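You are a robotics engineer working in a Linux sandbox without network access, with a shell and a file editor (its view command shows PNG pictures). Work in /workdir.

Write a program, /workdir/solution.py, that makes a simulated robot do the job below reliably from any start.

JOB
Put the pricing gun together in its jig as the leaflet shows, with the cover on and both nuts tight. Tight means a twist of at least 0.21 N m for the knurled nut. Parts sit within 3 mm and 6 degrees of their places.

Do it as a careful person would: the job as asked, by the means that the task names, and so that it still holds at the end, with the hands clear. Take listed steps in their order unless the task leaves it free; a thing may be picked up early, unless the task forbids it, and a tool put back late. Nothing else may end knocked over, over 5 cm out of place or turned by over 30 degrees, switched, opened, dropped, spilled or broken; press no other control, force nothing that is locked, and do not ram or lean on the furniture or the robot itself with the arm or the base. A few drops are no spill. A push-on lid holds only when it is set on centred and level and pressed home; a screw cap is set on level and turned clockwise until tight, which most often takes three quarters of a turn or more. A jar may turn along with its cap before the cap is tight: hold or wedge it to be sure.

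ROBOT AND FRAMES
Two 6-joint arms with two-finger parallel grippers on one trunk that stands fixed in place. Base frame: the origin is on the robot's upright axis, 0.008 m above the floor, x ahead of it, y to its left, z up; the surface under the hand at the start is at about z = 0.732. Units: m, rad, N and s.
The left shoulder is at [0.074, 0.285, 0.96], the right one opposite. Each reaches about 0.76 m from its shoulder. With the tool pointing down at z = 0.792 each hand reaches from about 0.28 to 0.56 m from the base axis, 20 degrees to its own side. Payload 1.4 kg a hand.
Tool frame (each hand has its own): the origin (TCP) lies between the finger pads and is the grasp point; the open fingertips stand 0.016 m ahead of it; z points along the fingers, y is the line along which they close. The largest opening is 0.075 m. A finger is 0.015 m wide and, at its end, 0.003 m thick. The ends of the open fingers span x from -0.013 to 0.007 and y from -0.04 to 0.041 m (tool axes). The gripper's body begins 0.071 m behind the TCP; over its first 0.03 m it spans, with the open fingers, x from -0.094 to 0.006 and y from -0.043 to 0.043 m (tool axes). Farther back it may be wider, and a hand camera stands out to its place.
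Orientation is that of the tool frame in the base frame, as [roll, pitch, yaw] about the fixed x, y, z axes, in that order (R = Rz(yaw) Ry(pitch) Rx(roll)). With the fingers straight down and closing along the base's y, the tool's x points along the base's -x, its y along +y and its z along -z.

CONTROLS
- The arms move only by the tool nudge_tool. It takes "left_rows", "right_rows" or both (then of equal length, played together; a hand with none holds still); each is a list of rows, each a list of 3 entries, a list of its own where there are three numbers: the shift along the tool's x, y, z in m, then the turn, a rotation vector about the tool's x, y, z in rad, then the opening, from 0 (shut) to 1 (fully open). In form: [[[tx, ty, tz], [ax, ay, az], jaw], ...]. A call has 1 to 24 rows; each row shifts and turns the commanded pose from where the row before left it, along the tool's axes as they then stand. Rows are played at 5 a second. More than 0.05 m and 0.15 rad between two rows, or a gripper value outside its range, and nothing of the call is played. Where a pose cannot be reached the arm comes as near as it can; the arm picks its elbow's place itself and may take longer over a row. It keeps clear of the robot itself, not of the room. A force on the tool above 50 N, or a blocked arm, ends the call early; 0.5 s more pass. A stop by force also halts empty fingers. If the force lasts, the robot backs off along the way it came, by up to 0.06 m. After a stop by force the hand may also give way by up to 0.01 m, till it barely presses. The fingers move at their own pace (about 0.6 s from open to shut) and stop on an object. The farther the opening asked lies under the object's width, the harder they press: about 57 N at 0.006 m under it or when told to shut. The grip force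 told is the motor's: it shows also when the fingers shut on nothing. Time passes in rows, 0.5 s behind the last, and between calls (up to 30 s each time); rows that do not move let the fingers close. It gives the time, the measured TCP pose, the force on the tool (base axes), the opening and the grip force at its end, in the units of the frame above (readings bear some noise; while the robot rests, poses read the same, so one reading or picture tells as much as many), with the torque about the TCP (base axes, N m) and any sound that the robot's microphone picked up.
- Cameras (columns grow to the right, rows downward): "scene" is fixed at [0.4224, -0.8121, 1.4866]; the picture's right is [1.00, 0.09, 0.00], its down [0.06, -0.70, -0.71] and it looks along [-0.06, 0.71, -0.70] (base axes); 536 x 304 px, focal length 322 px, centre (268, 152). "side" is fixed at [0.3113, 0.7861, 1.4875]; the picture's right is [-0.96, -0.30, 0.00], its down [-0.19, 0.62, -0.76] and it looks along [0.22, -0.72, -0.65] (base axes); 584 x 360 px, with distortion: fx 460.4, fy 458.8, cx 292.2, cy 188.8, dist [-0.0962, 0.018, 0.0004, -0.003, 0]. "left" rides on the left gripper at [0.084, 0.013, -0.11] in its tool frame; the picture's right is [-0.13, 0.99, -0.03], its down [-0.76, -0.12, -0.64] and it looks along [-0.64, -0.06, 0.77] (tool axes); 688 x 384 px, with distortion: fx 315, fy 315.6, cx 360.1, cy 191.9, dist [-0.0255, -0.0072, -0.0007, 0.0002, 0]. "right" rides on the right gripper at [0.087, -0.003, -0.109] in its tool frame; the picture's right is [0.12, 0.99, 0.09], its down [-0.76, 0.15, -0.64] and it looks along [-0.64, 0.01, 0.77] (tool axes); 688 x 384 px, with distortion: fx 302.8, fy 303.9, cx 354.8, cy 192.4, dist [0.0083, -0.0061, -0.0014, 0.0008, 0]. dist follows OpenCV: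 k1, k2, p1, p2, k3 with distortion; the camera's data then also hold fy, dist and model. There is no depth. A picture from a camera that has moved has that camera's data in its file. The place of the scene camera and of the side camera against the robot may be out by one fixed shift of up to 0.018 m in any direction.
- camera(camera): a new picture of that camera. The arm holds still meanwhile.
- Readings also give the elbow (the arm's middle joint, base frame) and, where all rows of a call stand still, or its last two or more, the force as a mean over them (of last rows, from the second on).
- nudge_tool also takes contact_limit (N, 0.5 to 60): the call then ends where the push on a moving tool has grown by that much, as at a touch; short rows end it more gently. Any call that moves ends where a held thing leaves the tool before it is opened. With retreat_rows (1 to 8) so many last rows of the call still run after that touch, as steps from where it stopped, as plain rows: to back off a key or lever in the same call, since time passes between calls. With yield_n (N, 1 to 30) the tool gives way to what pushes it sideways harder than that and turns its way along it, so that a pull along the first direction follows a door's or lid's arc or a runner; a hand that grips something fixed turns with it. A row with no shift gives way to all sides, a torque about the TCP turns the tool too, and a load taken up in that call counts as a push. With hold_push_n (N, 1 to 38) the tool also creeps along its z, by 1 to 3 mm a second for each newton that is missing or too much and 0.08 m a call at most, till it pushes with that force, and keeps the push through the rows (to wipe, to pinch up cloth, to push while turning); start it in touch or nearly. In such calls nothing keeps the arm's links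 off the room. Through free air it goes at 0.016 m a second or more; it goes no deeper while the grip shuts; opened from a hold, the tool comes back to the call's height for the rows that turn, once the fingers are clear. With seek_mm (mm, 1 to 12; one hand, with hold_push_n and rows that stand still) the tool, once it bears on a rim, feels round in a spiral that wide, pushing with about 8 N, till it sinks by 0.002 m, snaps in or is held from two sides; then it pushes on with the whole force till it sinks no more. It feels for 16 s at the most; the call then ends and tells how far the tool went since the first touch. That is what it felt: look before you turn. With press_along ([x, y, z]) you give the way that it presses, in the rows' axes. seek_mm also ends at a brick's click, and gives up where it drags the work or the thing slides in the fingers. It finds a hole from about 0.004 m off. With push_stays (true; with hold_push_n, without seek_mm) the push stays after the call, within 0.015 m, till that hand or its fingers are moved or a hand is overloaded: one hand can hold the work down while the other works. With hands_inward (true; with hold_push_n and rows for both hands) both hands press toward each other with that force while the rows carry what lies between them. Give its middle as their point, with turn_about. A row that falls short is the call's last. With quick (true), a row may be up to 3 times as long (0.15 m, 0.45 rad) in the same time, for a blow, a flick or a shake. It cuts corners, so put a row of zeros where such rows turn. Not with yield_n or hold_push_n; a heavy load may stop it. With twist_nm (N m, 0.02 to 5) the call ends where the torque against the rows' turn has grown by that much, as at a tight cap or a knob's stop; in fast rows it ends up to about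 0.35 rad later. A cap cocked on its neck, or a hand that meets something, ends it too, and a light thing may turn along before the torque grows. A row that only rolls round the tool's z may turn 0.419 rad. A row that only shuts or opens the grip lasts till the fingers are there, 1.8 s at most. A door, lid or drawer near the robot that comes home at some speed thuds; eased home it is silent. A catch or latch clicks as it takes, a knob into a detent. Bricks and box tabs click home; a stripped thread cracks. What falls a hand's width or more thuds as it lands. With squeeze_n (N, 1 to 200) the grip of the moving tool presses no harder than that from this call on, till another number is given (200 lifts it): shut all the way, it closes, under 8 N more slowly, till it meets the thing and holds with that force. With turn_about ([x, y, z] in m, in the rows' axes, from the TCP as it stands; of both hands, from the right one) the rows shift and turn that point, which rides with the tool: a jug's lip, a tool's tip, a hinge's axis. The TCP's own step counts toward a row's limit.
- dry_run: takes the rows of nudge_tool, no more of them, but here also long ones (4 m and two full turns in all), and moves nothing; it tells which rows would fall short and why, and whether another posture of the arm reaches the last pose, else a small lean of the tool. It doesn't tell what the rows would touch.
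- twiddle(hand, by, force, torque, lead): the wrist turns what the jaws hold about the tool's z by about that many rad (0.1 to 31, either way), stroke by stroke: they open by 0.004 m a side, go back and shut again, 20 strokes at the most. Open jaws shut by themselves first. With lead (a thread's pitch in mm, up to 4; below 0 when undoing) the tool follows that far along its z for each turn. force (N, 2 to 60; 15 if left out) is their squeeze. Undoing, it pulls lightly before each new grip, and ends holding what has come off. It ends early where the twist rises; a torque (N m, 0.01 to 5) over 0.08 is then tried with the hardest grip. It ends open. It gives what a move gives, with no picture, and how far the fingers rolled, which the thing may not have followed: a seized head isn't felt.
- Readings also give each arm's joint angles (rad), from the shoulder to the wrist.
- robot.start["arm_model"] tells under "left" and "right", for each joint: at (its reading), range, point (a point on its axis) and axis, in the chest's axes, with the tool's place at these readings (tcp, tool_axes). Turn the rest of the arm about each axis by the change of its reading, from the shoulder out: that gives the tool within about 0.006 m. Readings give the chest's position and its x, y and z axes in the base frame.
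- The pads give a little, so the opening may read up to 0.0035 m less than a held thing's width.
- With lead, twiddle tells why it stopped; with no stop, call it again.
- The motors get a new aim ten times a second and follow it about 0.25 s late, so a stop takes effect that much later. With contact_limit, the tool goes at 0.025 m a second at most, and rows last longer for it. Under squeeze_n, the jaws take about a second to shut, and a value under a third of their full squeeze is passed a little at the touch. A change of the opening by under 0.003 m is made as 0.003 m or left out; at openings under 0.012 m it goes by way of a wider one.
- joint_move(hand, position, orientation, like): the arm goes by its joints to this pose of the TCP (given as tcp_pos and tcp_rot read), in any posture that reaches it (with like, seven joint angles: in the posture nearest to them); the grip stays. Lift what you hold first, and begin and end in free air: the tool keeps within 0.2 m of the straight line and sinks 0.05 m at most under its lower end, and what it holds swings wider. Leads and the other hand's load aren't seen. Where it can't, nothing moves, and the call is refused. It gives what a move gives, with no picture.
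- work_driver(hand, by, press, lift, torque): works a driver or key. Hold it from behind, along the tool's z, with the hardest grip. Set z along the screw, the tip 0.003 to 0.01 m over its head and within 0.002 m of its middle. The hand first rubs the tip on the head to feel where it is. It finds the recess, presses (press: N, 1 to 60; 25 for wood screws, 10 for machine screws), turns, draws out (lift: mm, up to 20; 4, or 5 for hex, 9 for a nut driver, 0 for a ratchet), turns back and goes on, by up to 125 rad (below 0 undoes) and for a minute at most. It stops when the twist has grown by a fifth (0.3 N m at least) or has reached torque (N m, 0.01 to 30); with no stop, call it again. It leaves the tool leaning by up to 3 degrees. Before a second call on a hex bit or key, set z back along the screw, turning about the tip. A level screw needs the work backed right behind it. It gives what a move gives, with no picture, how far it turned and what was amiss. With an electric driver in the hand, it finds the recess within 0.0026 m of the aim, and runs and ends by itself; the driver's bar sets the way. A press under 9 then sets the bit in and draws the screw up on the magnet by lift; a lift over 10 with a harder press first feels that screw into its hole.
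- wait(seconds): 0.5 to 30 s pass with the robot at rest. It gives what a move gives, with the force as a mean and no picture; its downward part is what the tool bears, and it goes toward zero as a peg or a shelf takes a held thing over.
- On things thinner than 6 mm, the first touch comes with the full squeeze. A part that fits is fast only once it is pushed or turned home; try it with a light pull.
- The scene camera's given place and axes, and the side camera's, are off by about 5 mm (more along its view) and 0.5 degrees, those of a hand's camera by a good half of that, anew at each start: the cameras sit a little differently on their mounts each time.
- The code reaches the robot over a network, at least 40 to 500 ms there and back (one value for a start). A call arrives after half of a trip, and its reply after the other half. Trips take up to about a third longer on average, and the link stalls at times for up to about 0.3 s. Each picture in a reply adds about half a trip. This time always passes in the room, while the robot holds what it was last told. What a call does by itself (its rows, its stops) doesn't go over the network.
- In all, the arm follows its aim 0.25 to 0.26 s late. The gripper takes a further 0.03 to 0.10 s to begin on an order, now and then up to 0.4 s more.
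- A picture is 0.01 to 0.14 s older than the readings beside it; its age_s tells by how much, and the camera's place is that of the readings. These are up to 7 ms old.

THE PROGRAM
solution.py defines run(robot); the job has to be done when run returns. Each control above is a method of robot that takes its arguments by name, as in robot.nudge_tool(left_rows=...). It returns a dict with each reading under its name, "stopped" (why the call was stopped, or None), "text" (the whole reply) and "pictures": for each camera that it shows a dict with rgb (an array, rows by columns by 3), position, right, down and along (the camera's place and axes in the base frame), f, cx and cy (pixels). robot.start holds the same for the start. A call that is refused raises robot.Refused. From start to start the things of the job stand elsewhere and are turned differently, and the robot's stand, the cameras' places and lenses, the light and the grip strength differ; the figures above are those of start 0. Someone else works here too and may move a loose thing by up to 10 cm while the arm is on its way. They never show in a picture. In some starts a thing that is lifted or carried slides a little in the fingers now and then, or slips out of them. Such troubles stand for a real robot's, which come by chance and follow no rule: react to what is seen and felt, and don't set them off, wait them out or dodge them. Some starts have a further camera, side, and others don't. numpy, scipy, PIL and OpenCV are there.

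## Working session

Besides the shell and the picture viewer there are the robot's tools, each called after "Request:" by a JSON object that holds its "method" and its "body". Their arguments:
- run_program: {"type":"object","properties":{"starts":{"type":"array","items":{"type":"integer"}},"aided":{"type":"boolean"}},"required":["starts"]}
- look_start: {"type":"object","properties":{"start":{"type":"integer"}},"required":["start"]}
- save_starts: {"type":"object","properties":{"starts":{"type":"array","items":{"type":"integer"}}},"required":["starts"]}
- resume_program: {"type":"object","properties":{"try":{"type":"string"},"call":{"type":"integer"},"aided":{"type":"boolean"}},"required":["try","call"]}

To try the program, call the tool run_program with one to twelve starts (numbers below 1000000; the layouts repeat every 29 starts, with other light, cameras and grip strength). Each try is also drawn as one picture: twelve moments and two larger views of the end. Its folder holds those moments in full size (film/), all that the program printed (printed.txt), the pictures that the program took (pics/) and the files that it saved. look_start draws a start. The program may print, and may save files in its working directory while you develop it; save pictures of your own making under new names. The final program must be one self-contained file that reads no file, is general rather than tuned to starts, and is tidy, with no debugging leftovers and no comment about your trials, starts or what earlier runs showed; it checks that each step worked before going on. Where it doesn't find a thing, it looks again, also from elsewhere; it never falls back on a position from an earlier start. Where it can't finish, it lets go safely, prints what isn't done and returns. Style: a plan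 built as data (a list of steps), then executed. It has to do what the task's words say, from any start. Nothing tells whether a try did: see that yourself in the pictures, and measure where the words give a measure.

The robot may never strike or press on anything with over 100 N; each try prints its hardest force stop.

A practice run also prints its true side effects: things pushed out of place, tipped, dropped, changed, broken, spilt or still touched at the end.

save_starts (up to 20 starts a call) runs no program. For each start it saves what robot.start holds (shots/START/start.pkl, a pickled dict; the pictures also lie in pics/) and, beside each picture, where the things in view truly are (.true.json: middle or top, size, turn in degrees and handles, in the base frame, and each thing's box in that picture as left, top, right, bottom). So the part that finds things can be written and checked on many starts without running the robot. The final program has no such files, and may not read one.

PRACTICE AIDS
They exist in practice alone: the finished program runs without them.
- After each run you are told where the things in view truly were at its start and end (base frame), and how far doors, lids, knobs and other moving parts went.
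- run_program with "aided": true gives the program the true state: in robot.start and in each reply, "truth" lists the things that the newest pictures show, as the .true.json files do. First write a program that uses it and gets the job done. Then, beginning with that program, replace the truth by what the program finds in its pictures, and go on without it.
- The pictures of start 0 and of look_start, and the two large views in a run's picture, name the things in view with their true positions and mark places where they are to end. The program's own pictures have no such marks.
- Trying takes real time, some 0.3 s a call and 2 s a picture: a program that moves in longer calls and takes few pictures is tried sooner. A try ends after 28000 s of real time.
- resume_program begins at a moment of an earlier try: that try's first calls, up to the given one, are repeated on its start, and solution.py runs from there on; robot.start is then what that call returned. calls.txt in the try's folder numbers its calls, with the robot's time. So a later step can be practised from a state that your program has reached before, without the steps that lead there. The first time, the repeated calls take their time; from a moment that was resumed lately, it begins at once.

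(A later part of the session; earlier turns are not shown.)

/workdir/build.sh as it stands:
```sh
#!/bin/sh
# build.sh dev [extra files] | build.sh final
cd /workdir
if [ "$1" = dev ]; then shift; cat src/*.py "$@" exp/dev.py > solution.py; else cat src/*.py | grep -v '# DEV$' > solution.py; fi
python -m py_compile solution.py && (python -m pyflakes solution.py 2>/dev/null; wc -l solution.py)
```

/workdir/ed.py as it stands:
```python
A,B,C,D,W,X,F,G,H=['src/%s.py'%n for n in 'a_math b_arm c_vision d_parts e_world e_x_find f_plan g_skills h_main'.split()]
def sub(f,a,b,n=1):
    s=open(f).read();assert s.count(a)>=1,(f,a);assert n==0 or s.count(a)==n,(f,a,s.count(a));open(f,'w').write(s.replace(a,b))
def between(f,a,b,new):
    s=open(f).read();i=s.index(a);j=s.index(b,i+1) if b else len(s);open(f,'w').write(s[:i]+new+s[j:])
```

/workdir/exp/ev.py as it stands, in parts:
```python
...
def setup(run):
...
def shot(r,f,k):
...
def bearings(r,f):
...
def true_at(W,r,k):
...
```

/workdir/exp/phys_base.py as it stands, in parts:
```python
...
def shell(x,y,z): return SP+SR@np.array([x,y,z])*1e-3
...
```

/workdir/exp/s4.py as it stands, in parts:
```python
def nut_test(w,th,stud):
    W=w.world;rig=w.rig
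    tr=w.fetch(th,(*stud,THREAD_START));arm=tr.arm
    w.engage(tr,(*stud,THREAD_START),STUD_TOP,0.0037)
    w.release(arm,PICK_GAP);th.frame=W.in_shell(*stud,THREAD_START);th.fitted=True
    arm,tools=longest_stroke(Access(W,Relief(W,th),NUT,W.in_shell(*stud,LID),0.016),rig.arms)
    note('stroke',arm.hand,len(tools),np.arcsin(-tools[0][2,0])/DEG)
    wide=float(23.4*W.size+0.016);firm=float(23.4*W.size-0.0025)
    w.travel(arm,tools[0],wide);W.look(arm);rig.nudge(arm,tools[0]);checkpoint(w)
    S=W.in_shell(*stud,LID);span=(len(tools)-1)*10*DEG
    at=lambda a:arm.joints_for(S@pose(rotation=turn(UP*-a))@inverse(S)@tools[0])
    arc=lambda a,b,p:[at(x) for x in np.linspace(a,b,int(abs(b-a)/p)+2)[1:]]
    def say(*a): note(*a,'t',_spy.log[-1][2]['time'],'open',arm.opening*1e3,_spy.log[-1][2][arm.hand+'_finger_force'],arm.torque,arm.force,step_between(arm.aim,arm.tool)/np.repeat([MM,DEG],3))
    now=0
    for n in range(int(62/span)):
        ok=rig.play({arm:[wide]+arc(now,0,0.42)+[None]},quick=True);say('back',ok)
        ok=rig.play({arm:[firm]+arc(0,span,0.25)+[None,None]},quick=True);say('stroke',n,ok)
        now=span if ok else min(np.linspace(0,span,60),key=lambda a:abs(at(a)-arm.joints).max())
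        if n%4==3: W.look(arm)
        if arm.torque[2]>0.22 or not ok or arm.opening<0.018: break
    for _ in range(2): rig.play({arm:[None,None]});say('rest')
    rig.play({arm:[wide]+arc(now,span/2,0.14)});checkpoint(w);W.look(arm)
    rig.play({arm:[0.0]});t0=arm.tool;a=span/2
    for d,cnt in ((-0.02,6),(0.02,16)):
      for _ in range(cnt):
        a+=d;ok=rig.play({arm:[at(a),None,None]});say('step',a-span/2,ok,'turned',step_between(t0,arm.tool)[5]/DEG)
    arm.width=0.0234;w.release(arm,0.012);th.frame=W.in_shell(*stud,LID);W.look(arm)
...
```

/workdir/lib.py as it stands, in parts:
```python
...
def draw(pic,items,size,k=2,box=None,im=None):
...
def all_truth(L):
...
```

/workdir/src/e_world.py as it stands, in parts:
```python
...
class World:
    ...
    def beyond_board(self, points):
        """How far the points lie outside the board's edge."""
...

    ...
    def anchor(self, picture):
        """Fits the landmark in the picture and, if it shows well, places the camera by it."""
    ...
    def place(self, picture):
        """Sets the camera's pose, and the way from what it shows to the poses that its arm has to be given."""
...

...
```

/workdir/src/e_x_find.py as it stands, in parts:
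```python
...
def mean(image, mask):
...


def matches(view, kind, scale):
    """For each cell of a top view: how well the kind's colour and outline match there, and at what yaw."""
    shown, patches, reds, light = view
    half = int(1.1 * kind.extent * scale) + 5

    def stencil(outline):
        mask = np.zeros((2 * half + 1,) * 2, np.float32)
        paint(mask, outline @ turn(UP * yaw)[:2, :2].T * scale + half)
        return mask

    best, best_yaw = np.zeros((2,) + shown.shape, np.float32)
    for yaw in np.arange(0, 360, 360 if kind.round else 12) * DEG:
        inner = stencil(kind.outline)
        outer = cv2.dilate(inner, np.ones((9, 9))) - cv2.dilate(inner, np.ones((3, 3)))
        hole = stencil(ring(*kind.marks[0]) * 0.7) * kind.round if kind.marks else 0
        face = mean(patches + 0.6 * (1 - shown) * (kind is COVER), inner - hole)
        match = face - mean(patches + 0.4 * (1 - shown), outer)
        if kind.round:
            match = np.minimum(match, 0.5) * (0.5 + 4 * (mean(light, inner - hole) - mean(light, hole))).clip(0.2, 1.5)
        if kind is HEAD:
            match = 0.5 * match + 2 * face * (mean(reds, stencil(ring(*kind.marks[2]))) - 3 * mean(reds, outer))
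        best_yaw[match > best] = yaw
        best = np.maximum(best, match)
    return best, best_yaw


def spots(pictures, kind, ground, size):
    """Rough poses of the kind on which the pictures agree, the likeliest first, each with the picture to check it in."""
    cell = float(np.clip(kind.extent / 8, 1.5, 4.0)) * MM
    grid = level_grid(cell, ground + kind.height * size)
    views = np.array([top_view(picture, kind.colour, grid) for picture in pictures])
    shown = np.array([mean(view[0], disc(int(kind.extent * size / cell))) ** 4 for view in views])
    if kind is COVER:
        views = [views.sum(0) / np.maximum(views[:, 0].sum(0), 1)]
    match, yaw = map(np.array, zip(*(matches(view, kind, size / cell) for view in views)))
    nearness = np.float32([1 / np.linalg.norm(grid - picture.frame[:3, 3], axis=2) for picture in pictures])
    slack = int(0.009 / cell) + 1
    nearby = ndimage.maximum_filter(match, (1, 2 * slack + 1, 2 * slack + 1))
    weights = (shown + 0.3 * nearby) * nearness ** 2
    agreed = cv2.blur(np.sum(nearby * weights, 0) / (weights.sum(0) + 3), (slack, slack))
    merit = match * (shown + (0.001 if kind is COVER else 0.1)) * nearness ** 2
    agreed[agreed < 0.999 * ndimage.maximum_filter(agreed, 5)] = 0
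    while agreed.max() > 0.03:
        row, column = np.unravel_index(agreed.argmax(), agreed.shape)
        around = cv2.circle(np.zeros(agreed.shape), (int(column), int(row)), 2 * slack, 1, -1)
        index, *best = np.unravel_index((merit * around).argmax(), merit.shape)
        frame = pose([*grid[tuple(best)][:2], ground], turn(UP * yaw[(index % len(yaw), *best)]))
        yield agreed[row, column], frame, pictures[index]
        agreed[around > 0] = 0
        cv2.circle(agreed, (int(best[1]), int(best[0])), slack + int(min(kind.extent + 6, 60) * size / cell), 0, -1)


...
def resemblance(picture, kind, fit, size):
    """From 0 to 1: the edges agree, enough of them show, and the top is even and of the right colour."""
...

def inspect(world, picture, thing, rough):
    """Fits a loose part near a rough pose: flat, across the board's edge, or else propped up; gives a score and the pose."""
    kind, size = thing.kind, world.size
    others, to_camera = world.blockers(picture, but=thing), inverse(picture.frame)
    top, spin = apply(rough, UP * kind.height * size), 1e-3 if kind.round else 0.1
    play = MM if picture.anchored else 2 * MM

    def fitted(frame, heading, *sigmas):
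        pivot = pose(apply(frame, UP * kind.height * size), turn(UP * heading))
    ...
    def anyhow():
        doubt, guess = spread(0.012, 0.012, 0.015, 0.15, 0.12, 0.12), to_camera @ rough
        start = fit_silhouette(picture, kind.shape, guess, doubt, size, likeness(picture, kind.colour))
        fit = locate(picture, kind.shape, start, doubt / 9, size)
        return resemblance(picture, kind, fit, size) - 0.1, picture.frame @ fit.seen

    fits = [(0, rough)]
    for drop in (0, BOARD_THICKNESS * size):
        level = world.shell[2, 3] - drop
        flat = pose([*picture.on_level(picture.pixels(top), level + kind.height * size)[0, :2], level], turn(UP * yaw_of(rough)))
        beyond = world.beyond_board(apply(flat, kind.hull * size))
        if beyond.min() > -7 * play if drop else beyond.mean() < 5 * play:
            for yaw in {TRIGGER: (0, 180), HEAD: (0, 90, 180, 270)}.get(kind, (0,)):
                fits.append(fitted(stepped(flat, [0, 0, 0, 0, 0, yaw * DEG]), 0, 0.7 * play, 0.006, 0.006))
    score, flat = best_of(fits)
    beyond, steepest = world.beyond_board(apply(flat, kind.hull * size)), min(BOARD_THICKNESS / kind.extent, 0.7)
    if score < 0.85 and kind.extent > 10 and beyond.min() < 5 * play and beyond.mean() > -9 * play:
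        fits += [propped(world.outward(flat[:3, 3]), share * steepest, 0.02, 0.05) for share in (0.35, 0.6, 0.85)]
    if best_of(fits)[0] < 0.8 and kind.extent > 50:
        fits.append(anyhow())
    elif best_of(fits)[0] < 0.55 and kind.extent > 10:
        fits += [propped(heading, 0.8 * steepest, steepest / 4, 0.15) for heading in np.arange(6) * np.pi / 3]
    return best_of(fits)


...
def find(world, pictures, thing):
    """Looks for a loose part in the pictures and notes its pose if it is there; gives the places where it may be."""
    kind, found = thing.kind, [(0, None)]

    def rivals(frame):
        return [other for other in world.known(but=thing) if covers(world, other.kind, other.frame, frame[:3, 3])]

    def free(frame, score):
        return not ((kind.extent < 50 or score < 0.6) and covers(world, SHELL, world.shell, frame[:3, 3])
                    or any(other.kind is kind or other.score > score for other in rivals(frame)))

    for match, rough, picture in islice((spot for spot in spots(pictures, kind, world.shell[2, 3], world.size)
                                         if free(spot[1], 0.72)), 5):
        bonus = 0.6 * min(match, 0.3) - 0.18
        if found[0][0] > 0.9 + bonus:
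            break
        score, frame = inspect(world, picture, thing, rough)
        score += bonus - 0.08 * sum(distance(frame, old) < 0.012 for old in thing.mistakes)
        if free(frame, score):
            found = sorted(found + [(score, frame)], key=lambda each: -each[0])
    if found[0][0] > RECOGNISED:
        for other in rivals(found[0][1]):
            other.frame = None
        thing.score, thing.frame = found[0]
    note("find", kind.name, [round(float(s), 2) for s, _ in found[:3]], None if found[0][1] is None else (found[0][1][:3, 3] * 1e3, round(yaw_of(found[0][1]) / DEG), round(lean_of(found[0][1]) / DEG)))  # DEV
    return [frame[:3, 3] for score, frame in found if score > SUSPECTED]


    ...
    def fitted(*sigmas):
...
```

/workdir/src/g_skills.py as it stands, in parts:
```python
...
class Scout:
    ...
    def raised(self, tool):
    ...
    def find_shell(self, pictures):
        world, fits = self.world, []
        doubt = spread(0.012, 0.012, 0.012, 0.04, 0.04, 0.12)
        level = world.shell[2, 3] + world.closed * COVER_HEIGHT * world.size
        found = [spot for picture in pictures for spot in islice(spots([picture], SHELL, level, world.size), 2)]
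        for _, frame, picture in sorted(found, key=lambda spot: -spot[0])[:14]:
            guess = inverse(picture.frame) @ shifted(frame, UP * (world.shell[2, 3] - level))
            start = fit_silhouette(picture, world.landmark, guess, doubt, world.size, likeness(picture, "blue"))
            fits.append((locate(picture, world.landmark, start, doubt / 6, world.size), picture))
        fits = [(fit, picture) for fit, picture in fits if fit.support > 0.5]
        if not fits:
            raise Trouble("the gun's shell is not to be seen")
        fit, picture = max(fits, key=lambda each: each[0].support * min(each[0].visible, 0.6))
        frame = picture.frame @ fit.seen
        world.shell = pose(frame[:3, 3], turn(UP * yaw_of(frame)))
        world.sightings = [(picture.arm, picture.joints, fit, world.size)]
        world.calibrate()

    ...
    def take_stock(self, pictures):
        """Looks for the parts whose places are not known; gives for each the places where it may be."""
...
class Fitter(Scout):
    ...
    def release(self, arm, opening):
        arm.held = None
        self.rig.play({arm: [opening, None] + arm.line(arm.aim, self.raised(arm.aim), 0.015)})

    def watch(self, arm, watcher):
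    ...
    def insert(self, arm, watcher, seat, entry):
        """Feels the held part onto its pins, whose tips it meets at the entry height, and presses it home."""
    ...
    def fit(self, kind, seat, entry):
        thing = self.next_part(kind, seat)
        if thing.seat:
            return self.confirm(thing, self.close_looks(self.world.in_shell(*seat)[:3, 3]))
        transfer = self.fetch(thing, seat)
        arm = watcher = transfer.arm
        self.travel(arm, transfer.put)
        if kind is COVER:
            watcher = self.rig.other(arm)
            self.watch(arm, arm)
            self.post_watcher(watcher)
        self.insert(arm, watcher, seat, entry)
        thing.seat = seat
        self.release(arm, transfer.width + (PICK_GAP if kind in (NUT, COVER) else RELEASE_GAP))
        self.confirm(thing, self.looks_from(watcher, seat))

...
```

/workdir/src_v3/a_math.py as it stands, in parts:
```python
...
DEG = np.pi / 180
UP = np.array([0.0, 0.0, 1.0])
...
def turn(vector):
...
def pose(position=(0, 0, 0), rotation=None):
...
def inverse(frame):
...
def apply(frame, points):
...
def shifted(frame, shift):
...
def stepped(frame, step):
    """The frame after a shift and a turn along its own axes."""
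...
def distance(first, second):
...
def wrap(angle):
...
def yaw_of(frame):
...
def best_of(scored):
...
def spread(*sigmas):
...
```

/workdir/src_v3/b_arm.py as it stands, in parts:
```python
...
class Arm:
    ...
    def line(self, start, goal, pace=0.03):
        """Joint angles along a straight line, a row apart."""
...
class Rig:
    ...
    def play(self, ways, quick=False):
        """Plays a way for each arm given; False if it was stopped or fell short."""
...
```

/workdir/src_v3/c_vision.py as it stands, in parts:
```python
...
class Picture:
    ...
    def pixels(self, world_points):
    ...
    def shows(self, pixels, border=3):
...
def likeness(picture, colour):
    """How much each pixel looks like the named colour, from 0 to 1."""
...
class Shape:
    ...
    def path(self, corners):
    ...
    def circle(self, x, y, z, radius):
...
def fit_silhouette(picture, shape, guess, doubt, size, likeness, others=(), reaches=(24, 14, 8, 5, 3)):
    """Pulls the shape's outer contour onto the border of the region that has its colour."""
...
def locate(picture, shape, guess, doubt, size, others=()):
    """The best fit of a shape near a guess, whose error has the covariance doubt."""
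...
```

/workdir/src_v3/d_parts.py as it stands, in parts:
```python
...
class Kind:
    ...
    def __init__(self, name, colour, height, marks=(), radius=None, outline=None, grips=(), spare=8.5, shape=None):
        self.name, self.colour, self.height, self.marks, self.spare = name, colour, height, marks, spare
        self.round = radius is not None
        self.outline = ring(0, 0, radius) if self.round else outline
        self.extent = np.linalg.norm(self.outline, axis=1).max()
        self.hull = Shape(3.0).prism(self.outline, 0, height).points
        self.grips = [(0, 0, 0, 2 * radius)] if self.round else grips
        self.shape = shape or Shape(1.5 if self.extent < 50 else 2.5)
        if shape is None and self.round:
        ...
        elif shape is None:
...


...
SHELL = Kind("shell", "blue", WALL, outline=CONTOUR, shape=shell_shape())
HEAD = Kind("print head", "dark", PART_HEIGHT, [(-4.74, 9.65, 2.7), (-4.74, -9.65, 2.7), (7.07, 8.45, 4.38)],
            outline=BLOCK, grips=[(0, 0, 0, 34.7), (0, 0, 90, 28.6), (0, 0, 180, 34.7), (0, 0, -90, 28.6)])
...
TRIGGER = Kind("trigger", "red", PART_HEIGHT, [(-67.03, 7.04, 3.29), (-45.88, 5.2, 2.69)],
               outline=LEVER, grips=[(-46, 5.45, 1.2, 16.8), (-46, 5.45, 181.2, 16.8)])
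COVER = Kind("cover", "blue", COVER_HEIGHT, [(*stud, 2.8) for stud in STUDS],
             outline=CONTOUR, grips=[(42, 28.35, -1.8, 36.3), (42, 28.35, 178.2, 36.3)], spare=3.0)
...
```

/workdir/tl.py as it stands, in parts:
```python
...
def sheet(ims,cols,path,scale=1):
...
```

View /workdir/v/a.png

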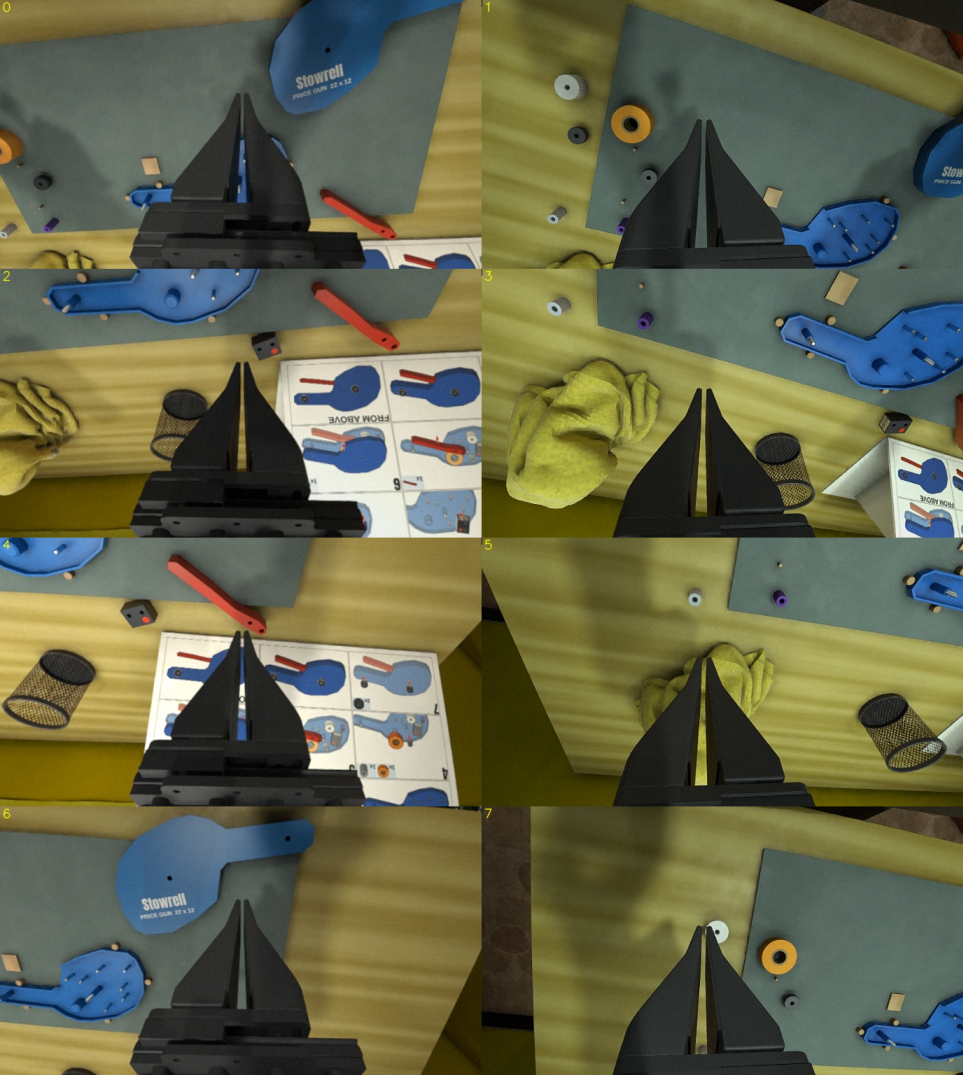

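```bash
cd /workdir && export OMP_NUM_THREADS=1 && python3 - <<'E'
from ed import *
sub(X,"(1 - shown) * (kind is COVER)","(1 - shown) * kind.large")
sub(X,"    if kind is COVER:\n        views =","    if kind.large:\n        views =")
sub(X,"(0.001 if kind is COVER else 0.1)","(0.001 if kind.large else 0.1)")
sub(D,"        self.hull =","        self.large = self.extent > 100\n        self.hull =")
E
cat > exp/fs.py <<'E'
import sys,time;sys.path.insert(0,'.')
from exp.ev import *
for run in sys.argv[1:]:
    r,f,W=setup(run);ks=[k for k,e in enumerate(r.L) if e[0]=='camera'];P=[shot(r,f,k) for k in ks[:8]]
    T=[t for t in all_truth(r.L[:27]) if 'shell' in t['name']][0]
    level=W.shell[2,3]
    def test(p,fr,d=0.012,reaches=(24, 14, 8, 5, 3)):
        doubt = spread(d, d, 0.012, 0.04, 0.04, 0.12)
        start = fit_silhouette(p, W.landmark, inverse(p.frame)@fr, doubt, W.size, likeness(p, "blue"),reaches=reaches);fit=locate(p, W.landmark, start, spread(0.012, 0.012, 0.012, 0.04, 0.04, 0.12) / 6, W.size)
        return fit.support
    found = sorted([s for p in P for s in islice(spots([p], SHELL, level, W.size), 2)],key=lambda s:-s[0])
    a=''.join('X' if test(p,fr)>0.5 else '.' for _,fr,p in found[:10])
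    b=[]
    for m,fr,_ in islice(spots(P, SHELL, level, W.size), 3):
        vis=lambda p:-p.shows(p.pixels(apply(fr,SHELL.hull*W.size))).mean()
        near=np.hypot(*(fr[:2,3]-T['centre'][:2]))<0.08
        b.append('%.2f'%m+(' %s %d '%(((fr[:2,3]-T['centre'][:2])*1e3).round(),wrap(yaw_of(fr)-T['yaw']*DEG)/DEG)+''.join('X' if test(p,fr)>0.5 else '.' for p in sorted(P,key=vis)[:4]) if near else ''))
    print(run,a,b,flush=True)
E
timeout 570 python exp/fs.py $(ls runs | grep -E "^025_") 023_start7{5,6,7,8,9}
```

```text
025_start69 XX.....X.. ['0.48 [-9.  9.] -4 XXXX', '0.44', '0.37']
025_start73 X.X..X.... ['0.57 [-3.  5.] 3 XXX.', '0.54', '0.48']
025_start80 .X.......X ['0.63', '0.49 [-14.  -7.] -5 XXXX', '0.47']
025_start83 .X...XX... ['0.60', '0.60 [24. -4.] 22 XXXX', '0.48']
025_start85 ..XX..XX.. ['0.57 [ 19. -13.] 33 XX.X', '0.54', '0.45']
025_start86 .........X ['0.48 [52. 15.] 23 .X.X', '0.47', '0.39']
025_start87 XX......X. ['0.61', '0.54 [19. -5.] 7 XXXX', '0.47']
025_start88 ..XX...... ['0.68', '0.62 [25.  8.] 23 XXX.', '0.54']
025_start89 XX.X...... ['0.63', '0.53 [  3. -10.] -1 XXXX', '0.50']
025_start90 ...X...... ['0.53', '0.39', '0.39 [-27. -19.] -6 X..X']
025_start91 .X..X..... ['0.66', '0.54 [9. 5.] 0 XXXX', '0.47']
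025_start92 ....XX.... ['0.63', '0.54 [ 5. -5.] 0 XXXX', '0.50']
023_start75 ..XX..XX.X ['0.62', '0.61 [ 1. 11.] 1 XXXX', '0.42']
023_start76 XX..X..X.. ['0.63', '0.60 [ -4. -17.] 0 XXXX', '0.49']
023_start77 XX...X.... ['0.77', '0.73 [-3. -5.] -1 XXXX', '0.56']
023_start78 X.X.X.X.X. ['0.56 [  2. -23.] 0 XXXX', '0.53', '0.47']
023_start79 X..X..X... ['0.61 [ 4. -4.] 4 XXXX', '0.55', '0.46']
```

```bash
cd /workdir && export OMP_NUM_THREADS=1 && grep -n "kind.large" src/*.py | cut -c1-80; python3 - <<'E'
from ed import *
between(G,"        found = [spot for picture in pictures for spot in islice(spots([picture], SHELL","        fits = [(fit, picture) for fit, picture in fits if fit.support > 0.5]",
'''        for _, frame, _ in islice(spots(pictures, SHELL, level, world.size), 5):
            hull = apply(frame, SHELL.hull * world.size)
            for picture in sorted(pictures, key=lambda each: each.shows(each.pixels(hull)).sum())[-4:]:
                guess = inverse(picture.frame) @ shifted(frame, UP * (world.shell[2, 3] - level))
                start = fit_silhouette(picture, world.landmark, guess, doubt, world.size, likeness(picture, "blue"))
                fits.append((locate(picture, world.landmark, start, doubt / 6, world.size), picture))
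''')
sub(G,'''        self.rig.play({arm: [opening, None] + arm.line(arm.aim, self.raised(arm.aim), 0.015)})
''','''        for _ in range(2):
            if self.rig.play({arm: [opening, None] + arm.line(arm.aim, self.raised(arm.aim), 0.015)}):
                break
''')
E
cat > exp/hd.py <<'E'
import sys;sys.path.insert(0,'.')
from exp.ev import *
kind=globals()[sys.argv[1]]
for run in sys.argv[2:]:
    r,f,W=setup(run);P=bearings(r,f)
    for p in P: W.place(p)
    T=[g for kk,g,t in true_at(W,r,None) if kk is kind];th=[t for t in W.things if t.kind is kind][0];out=[]
    for m,fr,p in islice(spots(P,kind,W.shell[2,3],W.size),10):
        near=min(distance(fr,g) for g in T)<0.025
        out.append('%.2f'%m+('*p%d:%.2f'%(P.index(p),inspect(W,p,th,fr)[0]) if near else ''))
    print(run,*out,flush=True)
E
timeout 550 python exp/hd.py HEAD 020_start74 023_start{77,78,85} 025_start{85,86,69,87,89}; for d in runs/025_*; do echo $d $(grep -E "^[0-9]+ find" $d/dbg.txt | awk '{print $1}' | uniq -c | tr -s ' \n' ' '); done
```

```text
src/e_x_find.py:37:        face = mean(patches + 0.6 * (1 - shown) * kind.large,
src/e_x_find.py:54:    if kind.large:
src/e_x_find.py:62:    merit = match * (shown + (0.001 if kind.large else 0.1)) 
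020_start74 1.16*p4:0.34 0.66 0.35 0.23 0.22 0.17 0.15 0.13 0.13 0.12
023_start77 1.18*p2:0.35 0.38 0.23 0.19 0.18 0.18 0.17 0.16 0.15 0.14
023_start78 1.03*p4:0.96 0.38 0.23 0.21 0.19 0.18 0.18 0.17 0.16 0.14
023_start85 0.88*p4:0.87 0.50 0.21 0.20 0.17 0.16 0.15 0.15 0.15 0.13
025_start85 0.87*p5:0.88 0.70 0.19 0.18 0.18 0.16 0.15 0.15 0.15 0.14
025_start86 0.67*p2:0.69 0.23 0.21 0.16 0.16 0.15 0.14 0.14 0.11 0.11
025_start69 0.92*p2:0.89 0.24 0.21 0.21 0.17 0.17 0.16 0.16 0.15 0.14
025_start87 1.04*p2:0.35 0.45 0.25 0.23 0.23 0.23 0.22 0.20 0.20 0.20
025_start89 1.22*p4:0.84 0.56 0.24 0.22 0.21 0.20 0.19 0.18 0.17 0.17
runs/025_start69 9 27 1 29
runs/025_start73 9 26 1 206
runs/025_start80 9 27
runs/025_start83 9 27
runs/025_start85 9 27
runs/025_start86 9 49
runs/025_start87 9 26 1 40
runs/025_start88 9 29 1 42 1 45 1 47 1 49
runs/025_start89 9 27
runs/025_start90 9 27 3 40 1 53 1 56 1 152
runs/025_start91 9 27 1 40 1 43
runs/025_start92 9 28 1 33 1 46
```

```bash
cd /workdir && export OMP_NUM_THREADS=1 && cat > exp/hd2.py <<'E'
import sys;sys.path.insert(0,'.')
from exp.ev import *
kind=globals()[sys.argv[1]];ims=[]
for run in sys.argv[2:]:
    r,f,W=setup(run);P=bearings(r,f)
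    for p in P: W.place(p)
    T=[g for kk,g,t in true_at(W,r,None) if kk is kind];th=[t for t in W.things if t.kind is kind][0]
    m,fr,p=next(spots(P,kind,W.shell[2,3],W.size));s,g=inspect(W,p,th,fr);u=p.pixels(fr[:3,3])
    print(run,s,P.index(p),p.anchored,(fr-T[0])[:3,3]*1e3,(g-T[0])[:3,3]*1e3,[round(yaw_of(x)/DEG) for x in(fr,g,T[0])],W.beyond_board(T[0][:3,3]))
    ims.append(draw(p,[(kind.shape,inverse(p.frame)@fr),(kind.shape,inverse(p.frame)@g)],W.size,3,(u[0]-55,u[1]-50,110,100)))
    lib.note=lambda *a:print('   ',*a);f.take_stock(P) if run in('023_start78','023_start85') else 0;lib.note=lambda *a:None
sheet(ims,3,'v/a.png')
E
python exp/hd2.py HEAD 020_start74 023_start77 025_start87 023_start78 | cut -c1-150;  grep -h " find " runs/025_start{88,90,91}/dbg.txt | cut -c1-130
```

```text
020_start74 0.3351759 4 True [-5.076  0.916  2.478] [-6.257  0.861  0.379] [-120, -125, -154] 0.013853246123739728
023_start77 0.35155398 2 True [-17.229  -5.152   0.556] [-18.738  -6.566   0.469] [-60, -50, 167] -0.069929538807316
025_start87 0.3493188 2 True [-17.017  11.286   3.658] [-16.524  12.687   3.42 ] [-48, -29, 67] 0.012188414226913932
023_start78 0.9575472 4 True [-3.494  6.534  0.386] [1.888 2.093 0.001] [-12, 18, 19] -0.023443423019003373
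    find cover [0.96, 0.0] (array([373.827, 133.745, 737.707]), -89, 0)
    find trigger [0.86, 0.0] (array([492.719, 238.1  , 735.783]), -104, 0)
    find label roll [0.79, 0.01, 0.0] (array([ 596.257, -204.292,  738.703]), 0, 0)
    find print head [0.96, 0.0] (array([579.719, 277.238, 737.601]), 18, 0)
    find feed wheel [0.86, 0.41, 0.24] (array([ 368.393, -101.125,  737.89 ]), 0, 0)
    find ink roller [0.99, 0.0] (array([ 458.903, -208.927,  737.993]), 0, 0)
    find guide roller [0.76, 0.3, 0.18] (array([437.446, -91.474, 737.78 ]), 0, 0)
    find nut [0.93, 0.9, 0.0] (array([ 396.588, -270.233,  737.994]), 0, 0)
    find nut [0.9, 0.36, 0.28] (array([ 450.142, -258.981,  737.865]), 0, 0)
0 STEP find the jig and the parts 0.0
29 find cover [0.92, 0.0] (array([321.29, 162.58, 747.03]), 67, 0)
29 find trigger [0.45, 0.26, 0.22] (array([454.19, 271.02, 747.12]), 42, 0)
29 find label roll [0.79, 0.38, 0.24] (array([ 453.7 , -250.48,  748.18]), 0, 0)
29 find print head [0.96, 0.0] (array([554.8 , 240.32, 746.92]), 150, 0)
29 find feed wheel [0.82, 0.22, 0.14] (array([ 299.62, -242.  ,  747.11]), 0, 0)
29 find ink roller [0.9, 0.79, 0.31] (array([ 491.71, -320.91,  746.79]), 0, 0)
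29 find guide roller [0.78, 0.28, 0.21] (array([ 445.09, -147.81,  746.63]), 0, 0)
29 find nut [0.85, 0.71, 0.5] (array([ 377.6 , -337.17,  738.05]), 0, 0)
29 find nut [0.71, 0.5, 0.48] (array([ 371.57, -197.08,  747.28]), 0, 0)
42 find trigger [0.46, 0.29, 0.19] (array([505.81, 318.78, 747.27]), -137, 0)
45 find trigger [0.45, 0.0, -0.03] (array([497.38, 307.86, 747.8 ]), 44, 0)
47 find trigger [0.46, 0.07, 0.0] (array([507.98, 320.98, 748.22]), -136, 0)
49 find trigger [1.0, 0.0] (array([467.65, 287.17, 746.79]), 44, 0)
0 STEP find the jig and the parts 0.0
27 find cover [0.95, 0.0] (array([319.52, 118.61, 747.26]), 75, 0)
27 find trigger [0.49, 0.38, 0.34] (array([425.62, 274.49, 746.6 ]), -7, 0)
27 find label roll [0.98, 0.0] (array([ 524.89, -202.18,  748.38]), 0, 0)
27 find print head [0.31, 0.28, 0.16] (array([505.64, 149.96, 753.87]), 73, 21)
27 find feed wheel [0.89, 0.15, 0.0] (array([ 468.67, -243.58,  746.03]), 0, 0)
27 find ink roller [0.92, 0.0] (array([ 467.7 , -309.69,  746.25]), 0, 0)
27 find guide roller [0.44, 0.44, 0.38] (array([700.7 , 537.79, 737.63]), 0, 0)
27 find nut [0.95, 0.0] (array([ 411.03, -409.82,  737.57]), 0, 0)
27 find nut [0.78, 0.36, 0.32] (array([ 497.11, -371.62,  737.51]), 0, 0)
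40 find trigger [0.94, 0.0] (array([447.09, 271.29, 745.47]), -8, 0)
40 find print head [0.46, 0.2, 0.14] (array([506.03, 156.93, 748.63]), 93, 10)
40 find guide roller [0.96, 0.44, 0.21] (array([ 334.18, -384.45,  737.11]), 0, 0)
53 find print head [0.38, 0.19, 0.18] (array([508.31, 167.32, 746.72]), 126, 0)
56 find print head [0.93, 0.0] (array([508.16, 161.29, 744.27]), 97, 0)
152 find trigger [0.63, 0.27, 0.0] (array([366.45, 273.12, 740.52]), -9, 1)
0 STEP find the jig and the parts 0.0
27 find cover [0.94, 0.0] (array([345.6 , 166.63, 738.96]), -99, 0)
27 find trigger [0.61, 0.47, 0.28] (array([529.27, 341.08, 723.42]), 162, 5)
27 find label roll [0.74, 0.06, 0.0] (array([ 357.44, -254.78,  739.88]), 0, 0)
27 find print head [0.39, 0.19, 0.18] (array([512.41, 248.86, 743.22]), -70, 16)
27 find feed wheel [0.84, 0.34, 0.22] (array([ 631.7 , -151.05,  729.76]), 0, 0)
27 find ink roller [0.99, 0.0] (array([ 491.65, -350.98,  730.15]), 0, 0)
27 find guide roller [0.98, 0.0] (array([ 606.5 , -344.18,  729.96]), 0, 0)
27 find nut [0.83, 0.8, 0.51] (array([654.32, -83.29, 730.03]), 0, 0)
27 find nut [0.8, 0.51, 0.44] (array([ 420.29, -115.  ,  738.58]), 0, 0)
40 find print head [0.4, 0.22, 0.18] (array([511.57, 246.49, 744.38]), -71, 17)
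43 find print head [0.84, 0.23, 0.0] (array([516.36, 246.51, 739.47]), -80, 1)
```

View /workdir/v/a.png

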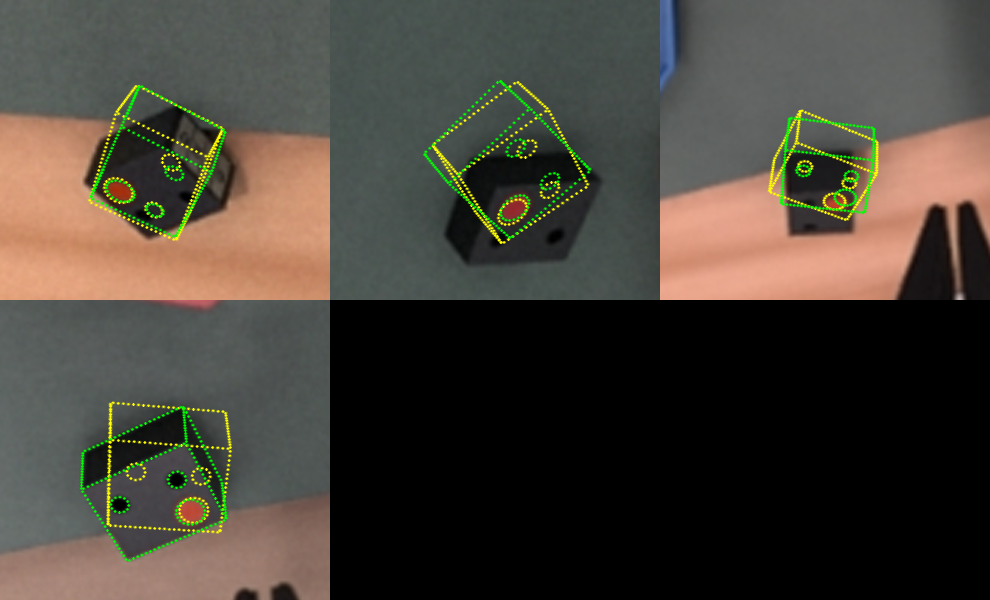

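```bash
cd /workdir && export OMP_NUM_THREADS=1 && python3 - <<'E'
from ed import *
sub(X,'''def inspect(world, picture, thing, rough):''','''def variants(kind, frame, size):
    """The pose, and those that are easily taken for it: the print head turned about its dot, the trigger moved lengthwise."""
    if kind is HEAD:
        dot = pose(np.r_[kind.marks[2][:2], 0] * size)
        return [frame @ dot @ pose(rotation=turn(UP * yaw * DEG)) @ inverse(dot) for yaw in range(0, 360, 30)]
    if kind is TRIGGER:
        return [stepped(frame, [x * size, 0, 0, 0, 0, yaw]) for x in (0, -14, 14, -28, 28, -42, 42) for yaw in (0, np.pi)]
    return [frame]


def inspect(world, picture, thing, rough):''')
sub(X,'''            for yaw in {TRIGGER: (0, 180), HEAD: (0, 90, 180, 270)}.get(kind, (0,)):
                fits.append(fitted(stepped(flat, [0, 0, 0, 0, 0, yaw * DEG]), 0, 0.7 * play, 0.006, 0.006))
    score, flat = best_of(fits)
''','''            for variant in variants(kind, flat, size):
                fits.append(fitted(variant, 0, 0.7 * play, 0.006, 0.006))
                if fits[-1][0] > 0.85:
                    break
    score, flat = best_of(fits)
    top = top if kind.round else apply(flat, UP * kind.height * size)
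''')
sub(X,"doubt, guess = spread(0.012, 0.012, 0.015, 0.15, 0.12, 0.12), to_camera @ rough","doubt, guess = spread(0.012, 0.012, 0.015, 0.15, 0.12, 0.12), to_camera @ (rough if kind.large else flat)")
E
cat > exp/sv.py <<'E'
"""sv.py RUN...: first-survey detection against truth (handles retaken pictures)"""
import sys,time;sys.path.insert(0,'.')
from exp.ev import *
import exp.ev
def bearings(r,f):
    W=f.world;L=r.L;ks=[k for k,e in enumerate(L[:-1]) if e[0]=='camera' and not(L[k+1][0]=='camera' and L[k+1][1]==e[1])];P=[shot(r,f,k) for k in ks[:8]]
    f.find_shell(P)
    for p in P: W.anchor(p)
    for k in ks[8:14]: W.anchor(shot(r,f,k))
    return P
if __name__=='__main__':
  for run in sys.argv[1:]:
    r,f,W=setup(run);t0=time.time();P=bearings(r,f);t1=time.time();f.take_stock(P);T=true_at(W,r,None);out=[]
    for t in W.things:
        if t.frame is None: out.append('MISSING '+t.kind.name);continue
        e,l,y,tt=err(W,t.kind,t.frame,T)
        if np.linalg.norm(e)>8 or abs(l)>4 or abs(y)>6: out.append('%s %.2f %s lean %+.0f/%d yaw %.0f'%(t.kind.name,t.score,e.round(),l,tt,y))
    print(run,'%.0f+%.0fs'%(t1-t0,time.time()-t1),out,flush=True)
E
timeout 575 python exp/sv.py $(ls runs | grep -E "^025_") 020_start{65,69,71,73,74} 023_start{75,77,80,85}
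```

```text
025_start69 3+9s []
025_start73 3+11s ['cover 0.96 [-8.  5.  1.] lean +1/0 yaw 1', 'trigger 1.00 [-5.  6. -1.] lean +0/0 yaw 0']
025_start80 3+13s []
025_start83 3+12s []
025_start85 3+12s ['MISSING feed wheel', 'MISSING nut']
025_start86 3+11s ['cover 0.78 [-2.  8.  1.] lean +2/0 yaw -0']
025_start87 3+10s []
025_start88 3+11s ['trigger 0.84 [ 14.   1. -16.] lean +4/0 yaw -2']
025_start89 3+10s []
025_start90 3+10s ['MISSING guide roller']
025_start91 3+10s []
025_start92 3+10s []
020_start65 3+10s ['cover 0.94 [-13.  30.  -1.] lean +0/0 yaw 0', 'guide roller 0.99 [ 9. -6. -9.] lean +0/0 yaw 0']
020_start69 3+11s ['cover 0.82 [  4.   3. -10.] lean +3/0 yaw -0']
020_start71 3+11s ['trigger 0.81 [-5.  1. 10.] lean +7/0 yaw -0']
020_start73 3+11s ['trigger 1.00 [-5.  6. -1.] lean +0/0 yaw 0']
020_start74 3+12s ['MISSING print head', 'nut 0.77 [-1. -2.  4.] lean -5/21 yaw 0']
023_start75 3+11s ['MISSING nut']
023_start77 3+12s []
023_start80 4+14s []
023_start85 3+12s []
```

```bash
cd /workdir && export OMP_NUM_THREADS=1 && grep -E " sight (trigger|cover)" runs/025_*/dbg.txt | sed 's/runs.025_start//; s/.dbg.txt//' | tr -s ' ' | cut -c1-90 | awk '$4<0.9'; python - <<'E'
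import sys;sys.path.insert(0,'.')
from exp.sv import *
for run in('025_start85',):
    r,f,W=setup(run);P=bearings(r,f);lib.note=lambda *a:print('   ',*a);f.take_stock(P);print([p.anchored for p in P])
    sheet([lab(np.ascontiguousarray(p.rgb[...,::-1]),i) for i,p in enumerate(P) if i%2],2,'v/a.png',0.7)
E
grep " find " runs/025_start85/dbg.txt | cut -c1-100
```

```text
69:189 sight trigger 0.89 [ 0.48 0.52 -0.03 -0.23 -0.23 -0.08] True
69:191 sight trigger 0.85 [-1.88 -2.32 -1.67 -0.1 0.17 0.15] False
69:221 sight cover 0.85 [-0.45 -0.11 -0.76 0.1 0.13 -0.19] True
69:223 sight cover 0.79 [-0.02 -0.1 0.21 -0.16 -0. 0. ] True
73:154 sight trigger 0.76 [-5.33 -1.19 0.41 0.41 -0.12 0.11] True
73:157 sight trigger 0.84 [-0.19 -0.3 0.1 -0.22 0.03 -0.12] True
73:171 sight trigger 0.87 [-0.2 -0.05 0.02 0.01 0.02 -0.01] True
80:188 sight trigger 0.83 [20.58 -1.87 -0.36 0.14 -0.23 -0.84] True
80:190 sight trigger 0.81 [ 3.46 -0.65 5.87 -3.35 -2.1 0.23] True
80:192 sight trigger 0.82 [-2.89 0.86 -5.44 3.56 2.25 -0.28] True
83:136 sight trigger 0.81 [ 2.11 -0.11 -0.58 0.38 -0.06 -0.2 ] False
85:165 sight trigger 0.83 [-3.5 -2.75 -2.8 -0.02 -0.03 2.14] False
85:167 sight trigger 0.85 [-0.71 -0.61 0.99 -0.49 0.26 -0.04] False
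85:189 sight cover 0.89 [ 0.55 0.3 0.57 -0.22 0.2 0.02] True
86:189 sight trigger 0.81 [ 1.08 0. -0.09 0.05 -0.12 0.17] True
87:149 sight trigger 0.83 [ 0.46 -0.35 0.43 1.07 0.27 -0.25] True
87:151 sight trigger 0.88 [ 0.43 0.4 -0.57 -0.07 -0.03 0.2 ] True
88:144 sight trigger 0.87 [ 0.68 -0.25 1.02 0.43 -0.3 -0.23] True
88:146 sight trigger 0.88 [ 1.85 1.83 -0.95 -0.25 -0.17 0.27] False
89:188 sight trigger 0.86 [ 1.56 -0.56 -0.22 0.24 0.13 0.11] True
89:203 sight trigger 0.81 [ 3.22 1.22 0.87 0.4 -0.31 -0.22] False
89:205 sight trigger 0.85 [-1.95 -0.85 -0.51 -0.07 -0.11 0.29] True
90:150 sight trigger 0.8 [-1.18 -0.9 -0.47 0.13 -0.03 0.21] True
90:152 sight trigger 0.25 [ -3.65 -15.53 1.12 -0.4 -0.13 -1.54] True
90:154 sight trigger 0.8 [ 0.02 -0.28 -1.19 0.85 -0.88 0.28] True
90:156 sight trigger 0.87 [ 0.07 -0.35 0.13 -0.17 0.11 -0.1 ] True
90:187 sight cover 0.87 [ 0.07 -1.13 1.11 -0.22 0.3 0.24] True
91:169 sight trigger 0.88 [-5.69 9.72 16.32 1.41 4.68 -1.16] True
91:174 sight trigger 0.82 [-1. -0.2 0.02 -0.14 -0.17 -0.1 ] True
91:187 sight trigger 0.81 [-1.97 -0.5 -1.29 0.12 0.02 0.11] True
    find cover [0.94, 0.0] (array([339.468, 195.072, 743.675]), -103, 0)
    find trigger [1.0, 0.0] (array([437.128, 304.967, 743.407]), -47, 1)
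    find label roll [0.75, 0.51, 0.15] (array([ 340.959, -304.886,  736.312]), 0, 0)
    find print head [0.88, 0.26, 0.0] (array([605.91 , 280.019, 739.714]), 136, 13)
    find feed wheel [0.48, 0.36, 0.17] (array([378.852, -55.015, 743.31 ]), 0, 0)
    find ink roller [0.7, 0.21, 0.19] (array([ 594.798, -121.368,  735.401]), 0, 0)
    find guide roller [0.78, 0.19, 0.1] (array([324.825, -31.021, 743.497]), 0, 0)
    find nut [0.93, 0.4, 0.34] (array([ 405.308, -266.694,  743.307]), 0, 0)
    find nut [0.4, 0.34, 0.31] (array([ 553.265, -597.787,  740.785]), 1, 30)
[np.True_, np.True_, np.True_, np.True_, np.True_, np.True_, np.True_, np.True_]
0 STEP find the jig and the parts 0.0
27 find cover [0.94, 0.0] (array([338.88, 194.6 , 745.57]), -103, 0)
27 find trigger [0.95, 0.0] (array([438.11, 301.67, 744.63]), -48, 0)
27 find label roll [0.75, 0.22, 0.14] (array([ 340.58, -304.48,  738.27]), 0, 0)
27 find print head [0.88, 0.18, 0.0] (array([604.8 , 279.47, 741.59]), 136, 13)
27 find feed wheel [0.88, 0.41, 0.0] (array([376.15, -60.34, 744.66]), 0, 0)
27 find ink roller [0.7, 0.18, 0.18] (array([ 593.96, -121.16,  737.34]), 0, 0)
27 find guide roller [0.78, 0.39, 0.28] (array([324.15, -31.08, 745.46]), 0, 0)
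27 find nut [0.93, 0.33, 0.0] (array([ 404.56, -266.18,  745.27]), 0, 0)
27 find nut [0.91, 0.38, 0.33] (array([ 468.84, -150.57,  746.1 ]), 0, 0)
```

```bash
cd /workdir && export OMP_NUM_THREADS=1 && python3 - <<'E'
from ed import *
sub(X,"    if best_of(fits)[0] < 0.8 and kind.extent > 50:","    if best_of(fits)[0] < 0.68 and kind.extent > 50:")
sub(X,"return resemblance(picture, kind, fit, size) - 0.1, picture.frame @ fit.seen","return resemblance(picture, kind, fit, size) - 0.13, picture.frame @ fit.seen")
sub(X,'''        index, *best = np.unravel_index((merit * around).argmax(), merit.shape)
        frame = pose([*grid[tuple(best)][:2], ground], turn(UP * yaw[(index % len(yaw), *best)]))
        yield agreed[row, column], frame, pictures[index]
        agreed[around > 0] = 0
        cv2.circle(agreed, (int(best[1]), int(best[0])), slack + int(min(kind.extent + 6, 60) * size / cell), 0, -1)
''','''        ranked = np.argsort(-(merit * around).max((1, 2)))[:2]
        peaks = [np.unravel_index((merit[index] * around).argmax(), around.shape) for index in ranked]
        yield agreed[row, column], [(pose([*grid[peak][:2], ground], turn(UP * yaw[index % len(yaw)][peak])), pictures[index])
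                                    for index, peak in zip(ranked, peaks)]
        agreed[around > 0] = 0
        cv2.circle(agreed, tuple(map(int, peaks[0][::-1])), slack + int(min(kind.extent + 6, 60) * size / cell), 0, -1)
''')
sub(X,"the likeliest first, each with the picture to check it in.","the likeliest first, as the two best pictures have them.")
between(X,"    for match, rough, picture in islice((spot","        score += bonus","""    for match, views in islice((spot for spot in spots(pictures, kind, world.shell[2, 3], world.size)
                                if free(spot[1][0][0], 0.72)), 5):
        bonus, score, frame = 0.6 * min(match, 0.3) - 0.18, -1, None
        if found[0][0] > 0.9 + bonus:
            break
        for rough, picture in views:
            if score < 0.7:
                score, frame = best_of([(score, frame), inspect(world, picture, thing, rough)])
""")
sub(G,"        for _, frame, _ in islice(spots(pictures, SHELL, level, world.size), 5):","        for _, ((frame, _), *_) in islice(spots(pictures, SHELL, level, world.size), 5):")
E
timeout 575 python exp/sv.py $(ls runs | grep -E "^025_") 020_start{65,69,71,73,74} 023_start{75,77,80,85,86}
```

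```text
025_start69 3+10s []
025_start73 3+12s ['cover 0.96 [-8.  5.  1.] lean +1/0 yaw 1', 'trigger 1.00 [-5.  6. -1.] lean +0/0 yaw 0']
025_start80 3+15s []
025_start83 3+14s []
025_start85 3+14s ['MISSING nut']
025_start86 3+13s ['cover 0.75 [-2.  8.  1.] lean +2/0 yaw -0']
025_start87 3+12s []
025_start88 3+16s ['trigger 0.71 [ 8. -2. -0.] lean +1/0 yaw -2']
025_start89 3+13s []
025_start90 4+11s ['MISSING guide roller']
025_start91 3+12s []
025_start92 3+12s []
020_start65 3+11s ['cover 0.94 [-13.  30.  -1.] lean +0/0 yaw 0', 'guide roller 0.99 [ 9. -6. -9.] lean +0/0 yaw 0']
020_start69 4+13s ['cover 0.79 [  4.   3. -10.] lean +3/0 yaw -0']
020_start71 3+13s []
020_start73 3+15s ['trigger 1.00 [-5.  6. -1.] lean +0/0 yaw 0']
020_start74 3+14s ['nut 0.77 [-1. -2.  4.] lean -5/21 yaw 0']
023_start75 3+13s ['MISSING nut']
023_start77 3+14s []
023_start80 3+16s []
023_start85 3+14s []
023_start86 3+12s []
```

```bash
cd /workdir && export OMP_NUM_THREADS=1 && python - <<'E'
import sys;sys.path.insert(0,'.')
from exp.sv import *
ims=[]
for run in ['025_start%d'%s for s in(69,73,80,83,85,87,88,89,90,91,92)]+['023_start77']:
    r,f,W=setup(run);L=r.L;ks=[k for k,e in enumerate(L[:-1]) if e[0]=='camera' and not(L[k+1][0]=='camera' and L[k+1][1]==e[1])][:8]
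    P=[shot(r,f,k) for k in ks[2:5]]
    wh=[(p.rgb.min(2)>150)&(np.ptp(p.rgb.astype(int),axis=2)<35) for p in P];i=int(np.argmax([w.sum() for w in wh]));ys,xs=np.nonzero(wh[i]);cx=int(np.clip(np.median(xs),200,488))
    ims.append(lab(np.ascontiguousarray(P[i].rgb[::-1,::-1,::-1][:280,688-cx-200:688-cx+200]),run[-2:]))
sheet(ims,4,'v/a.png',0.85)
E
```

```text
(no output)
```

View /workdir/v/a.png

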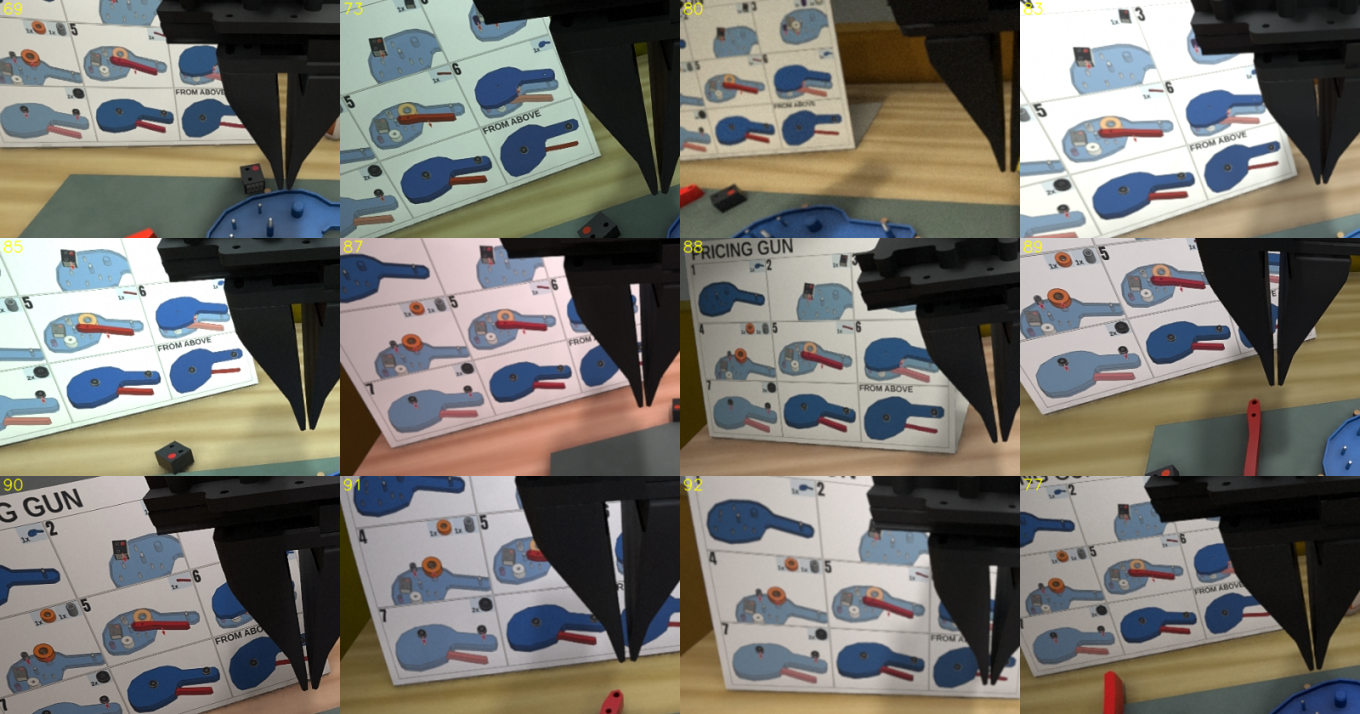

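```bash
cd /workdir && ./build.sh dev; df -h . | tail -1; du -sh runs
```

```text
1907 solution.py
/dev/vda        252G  4.7G   77G   6% /
3.1G	runs
```

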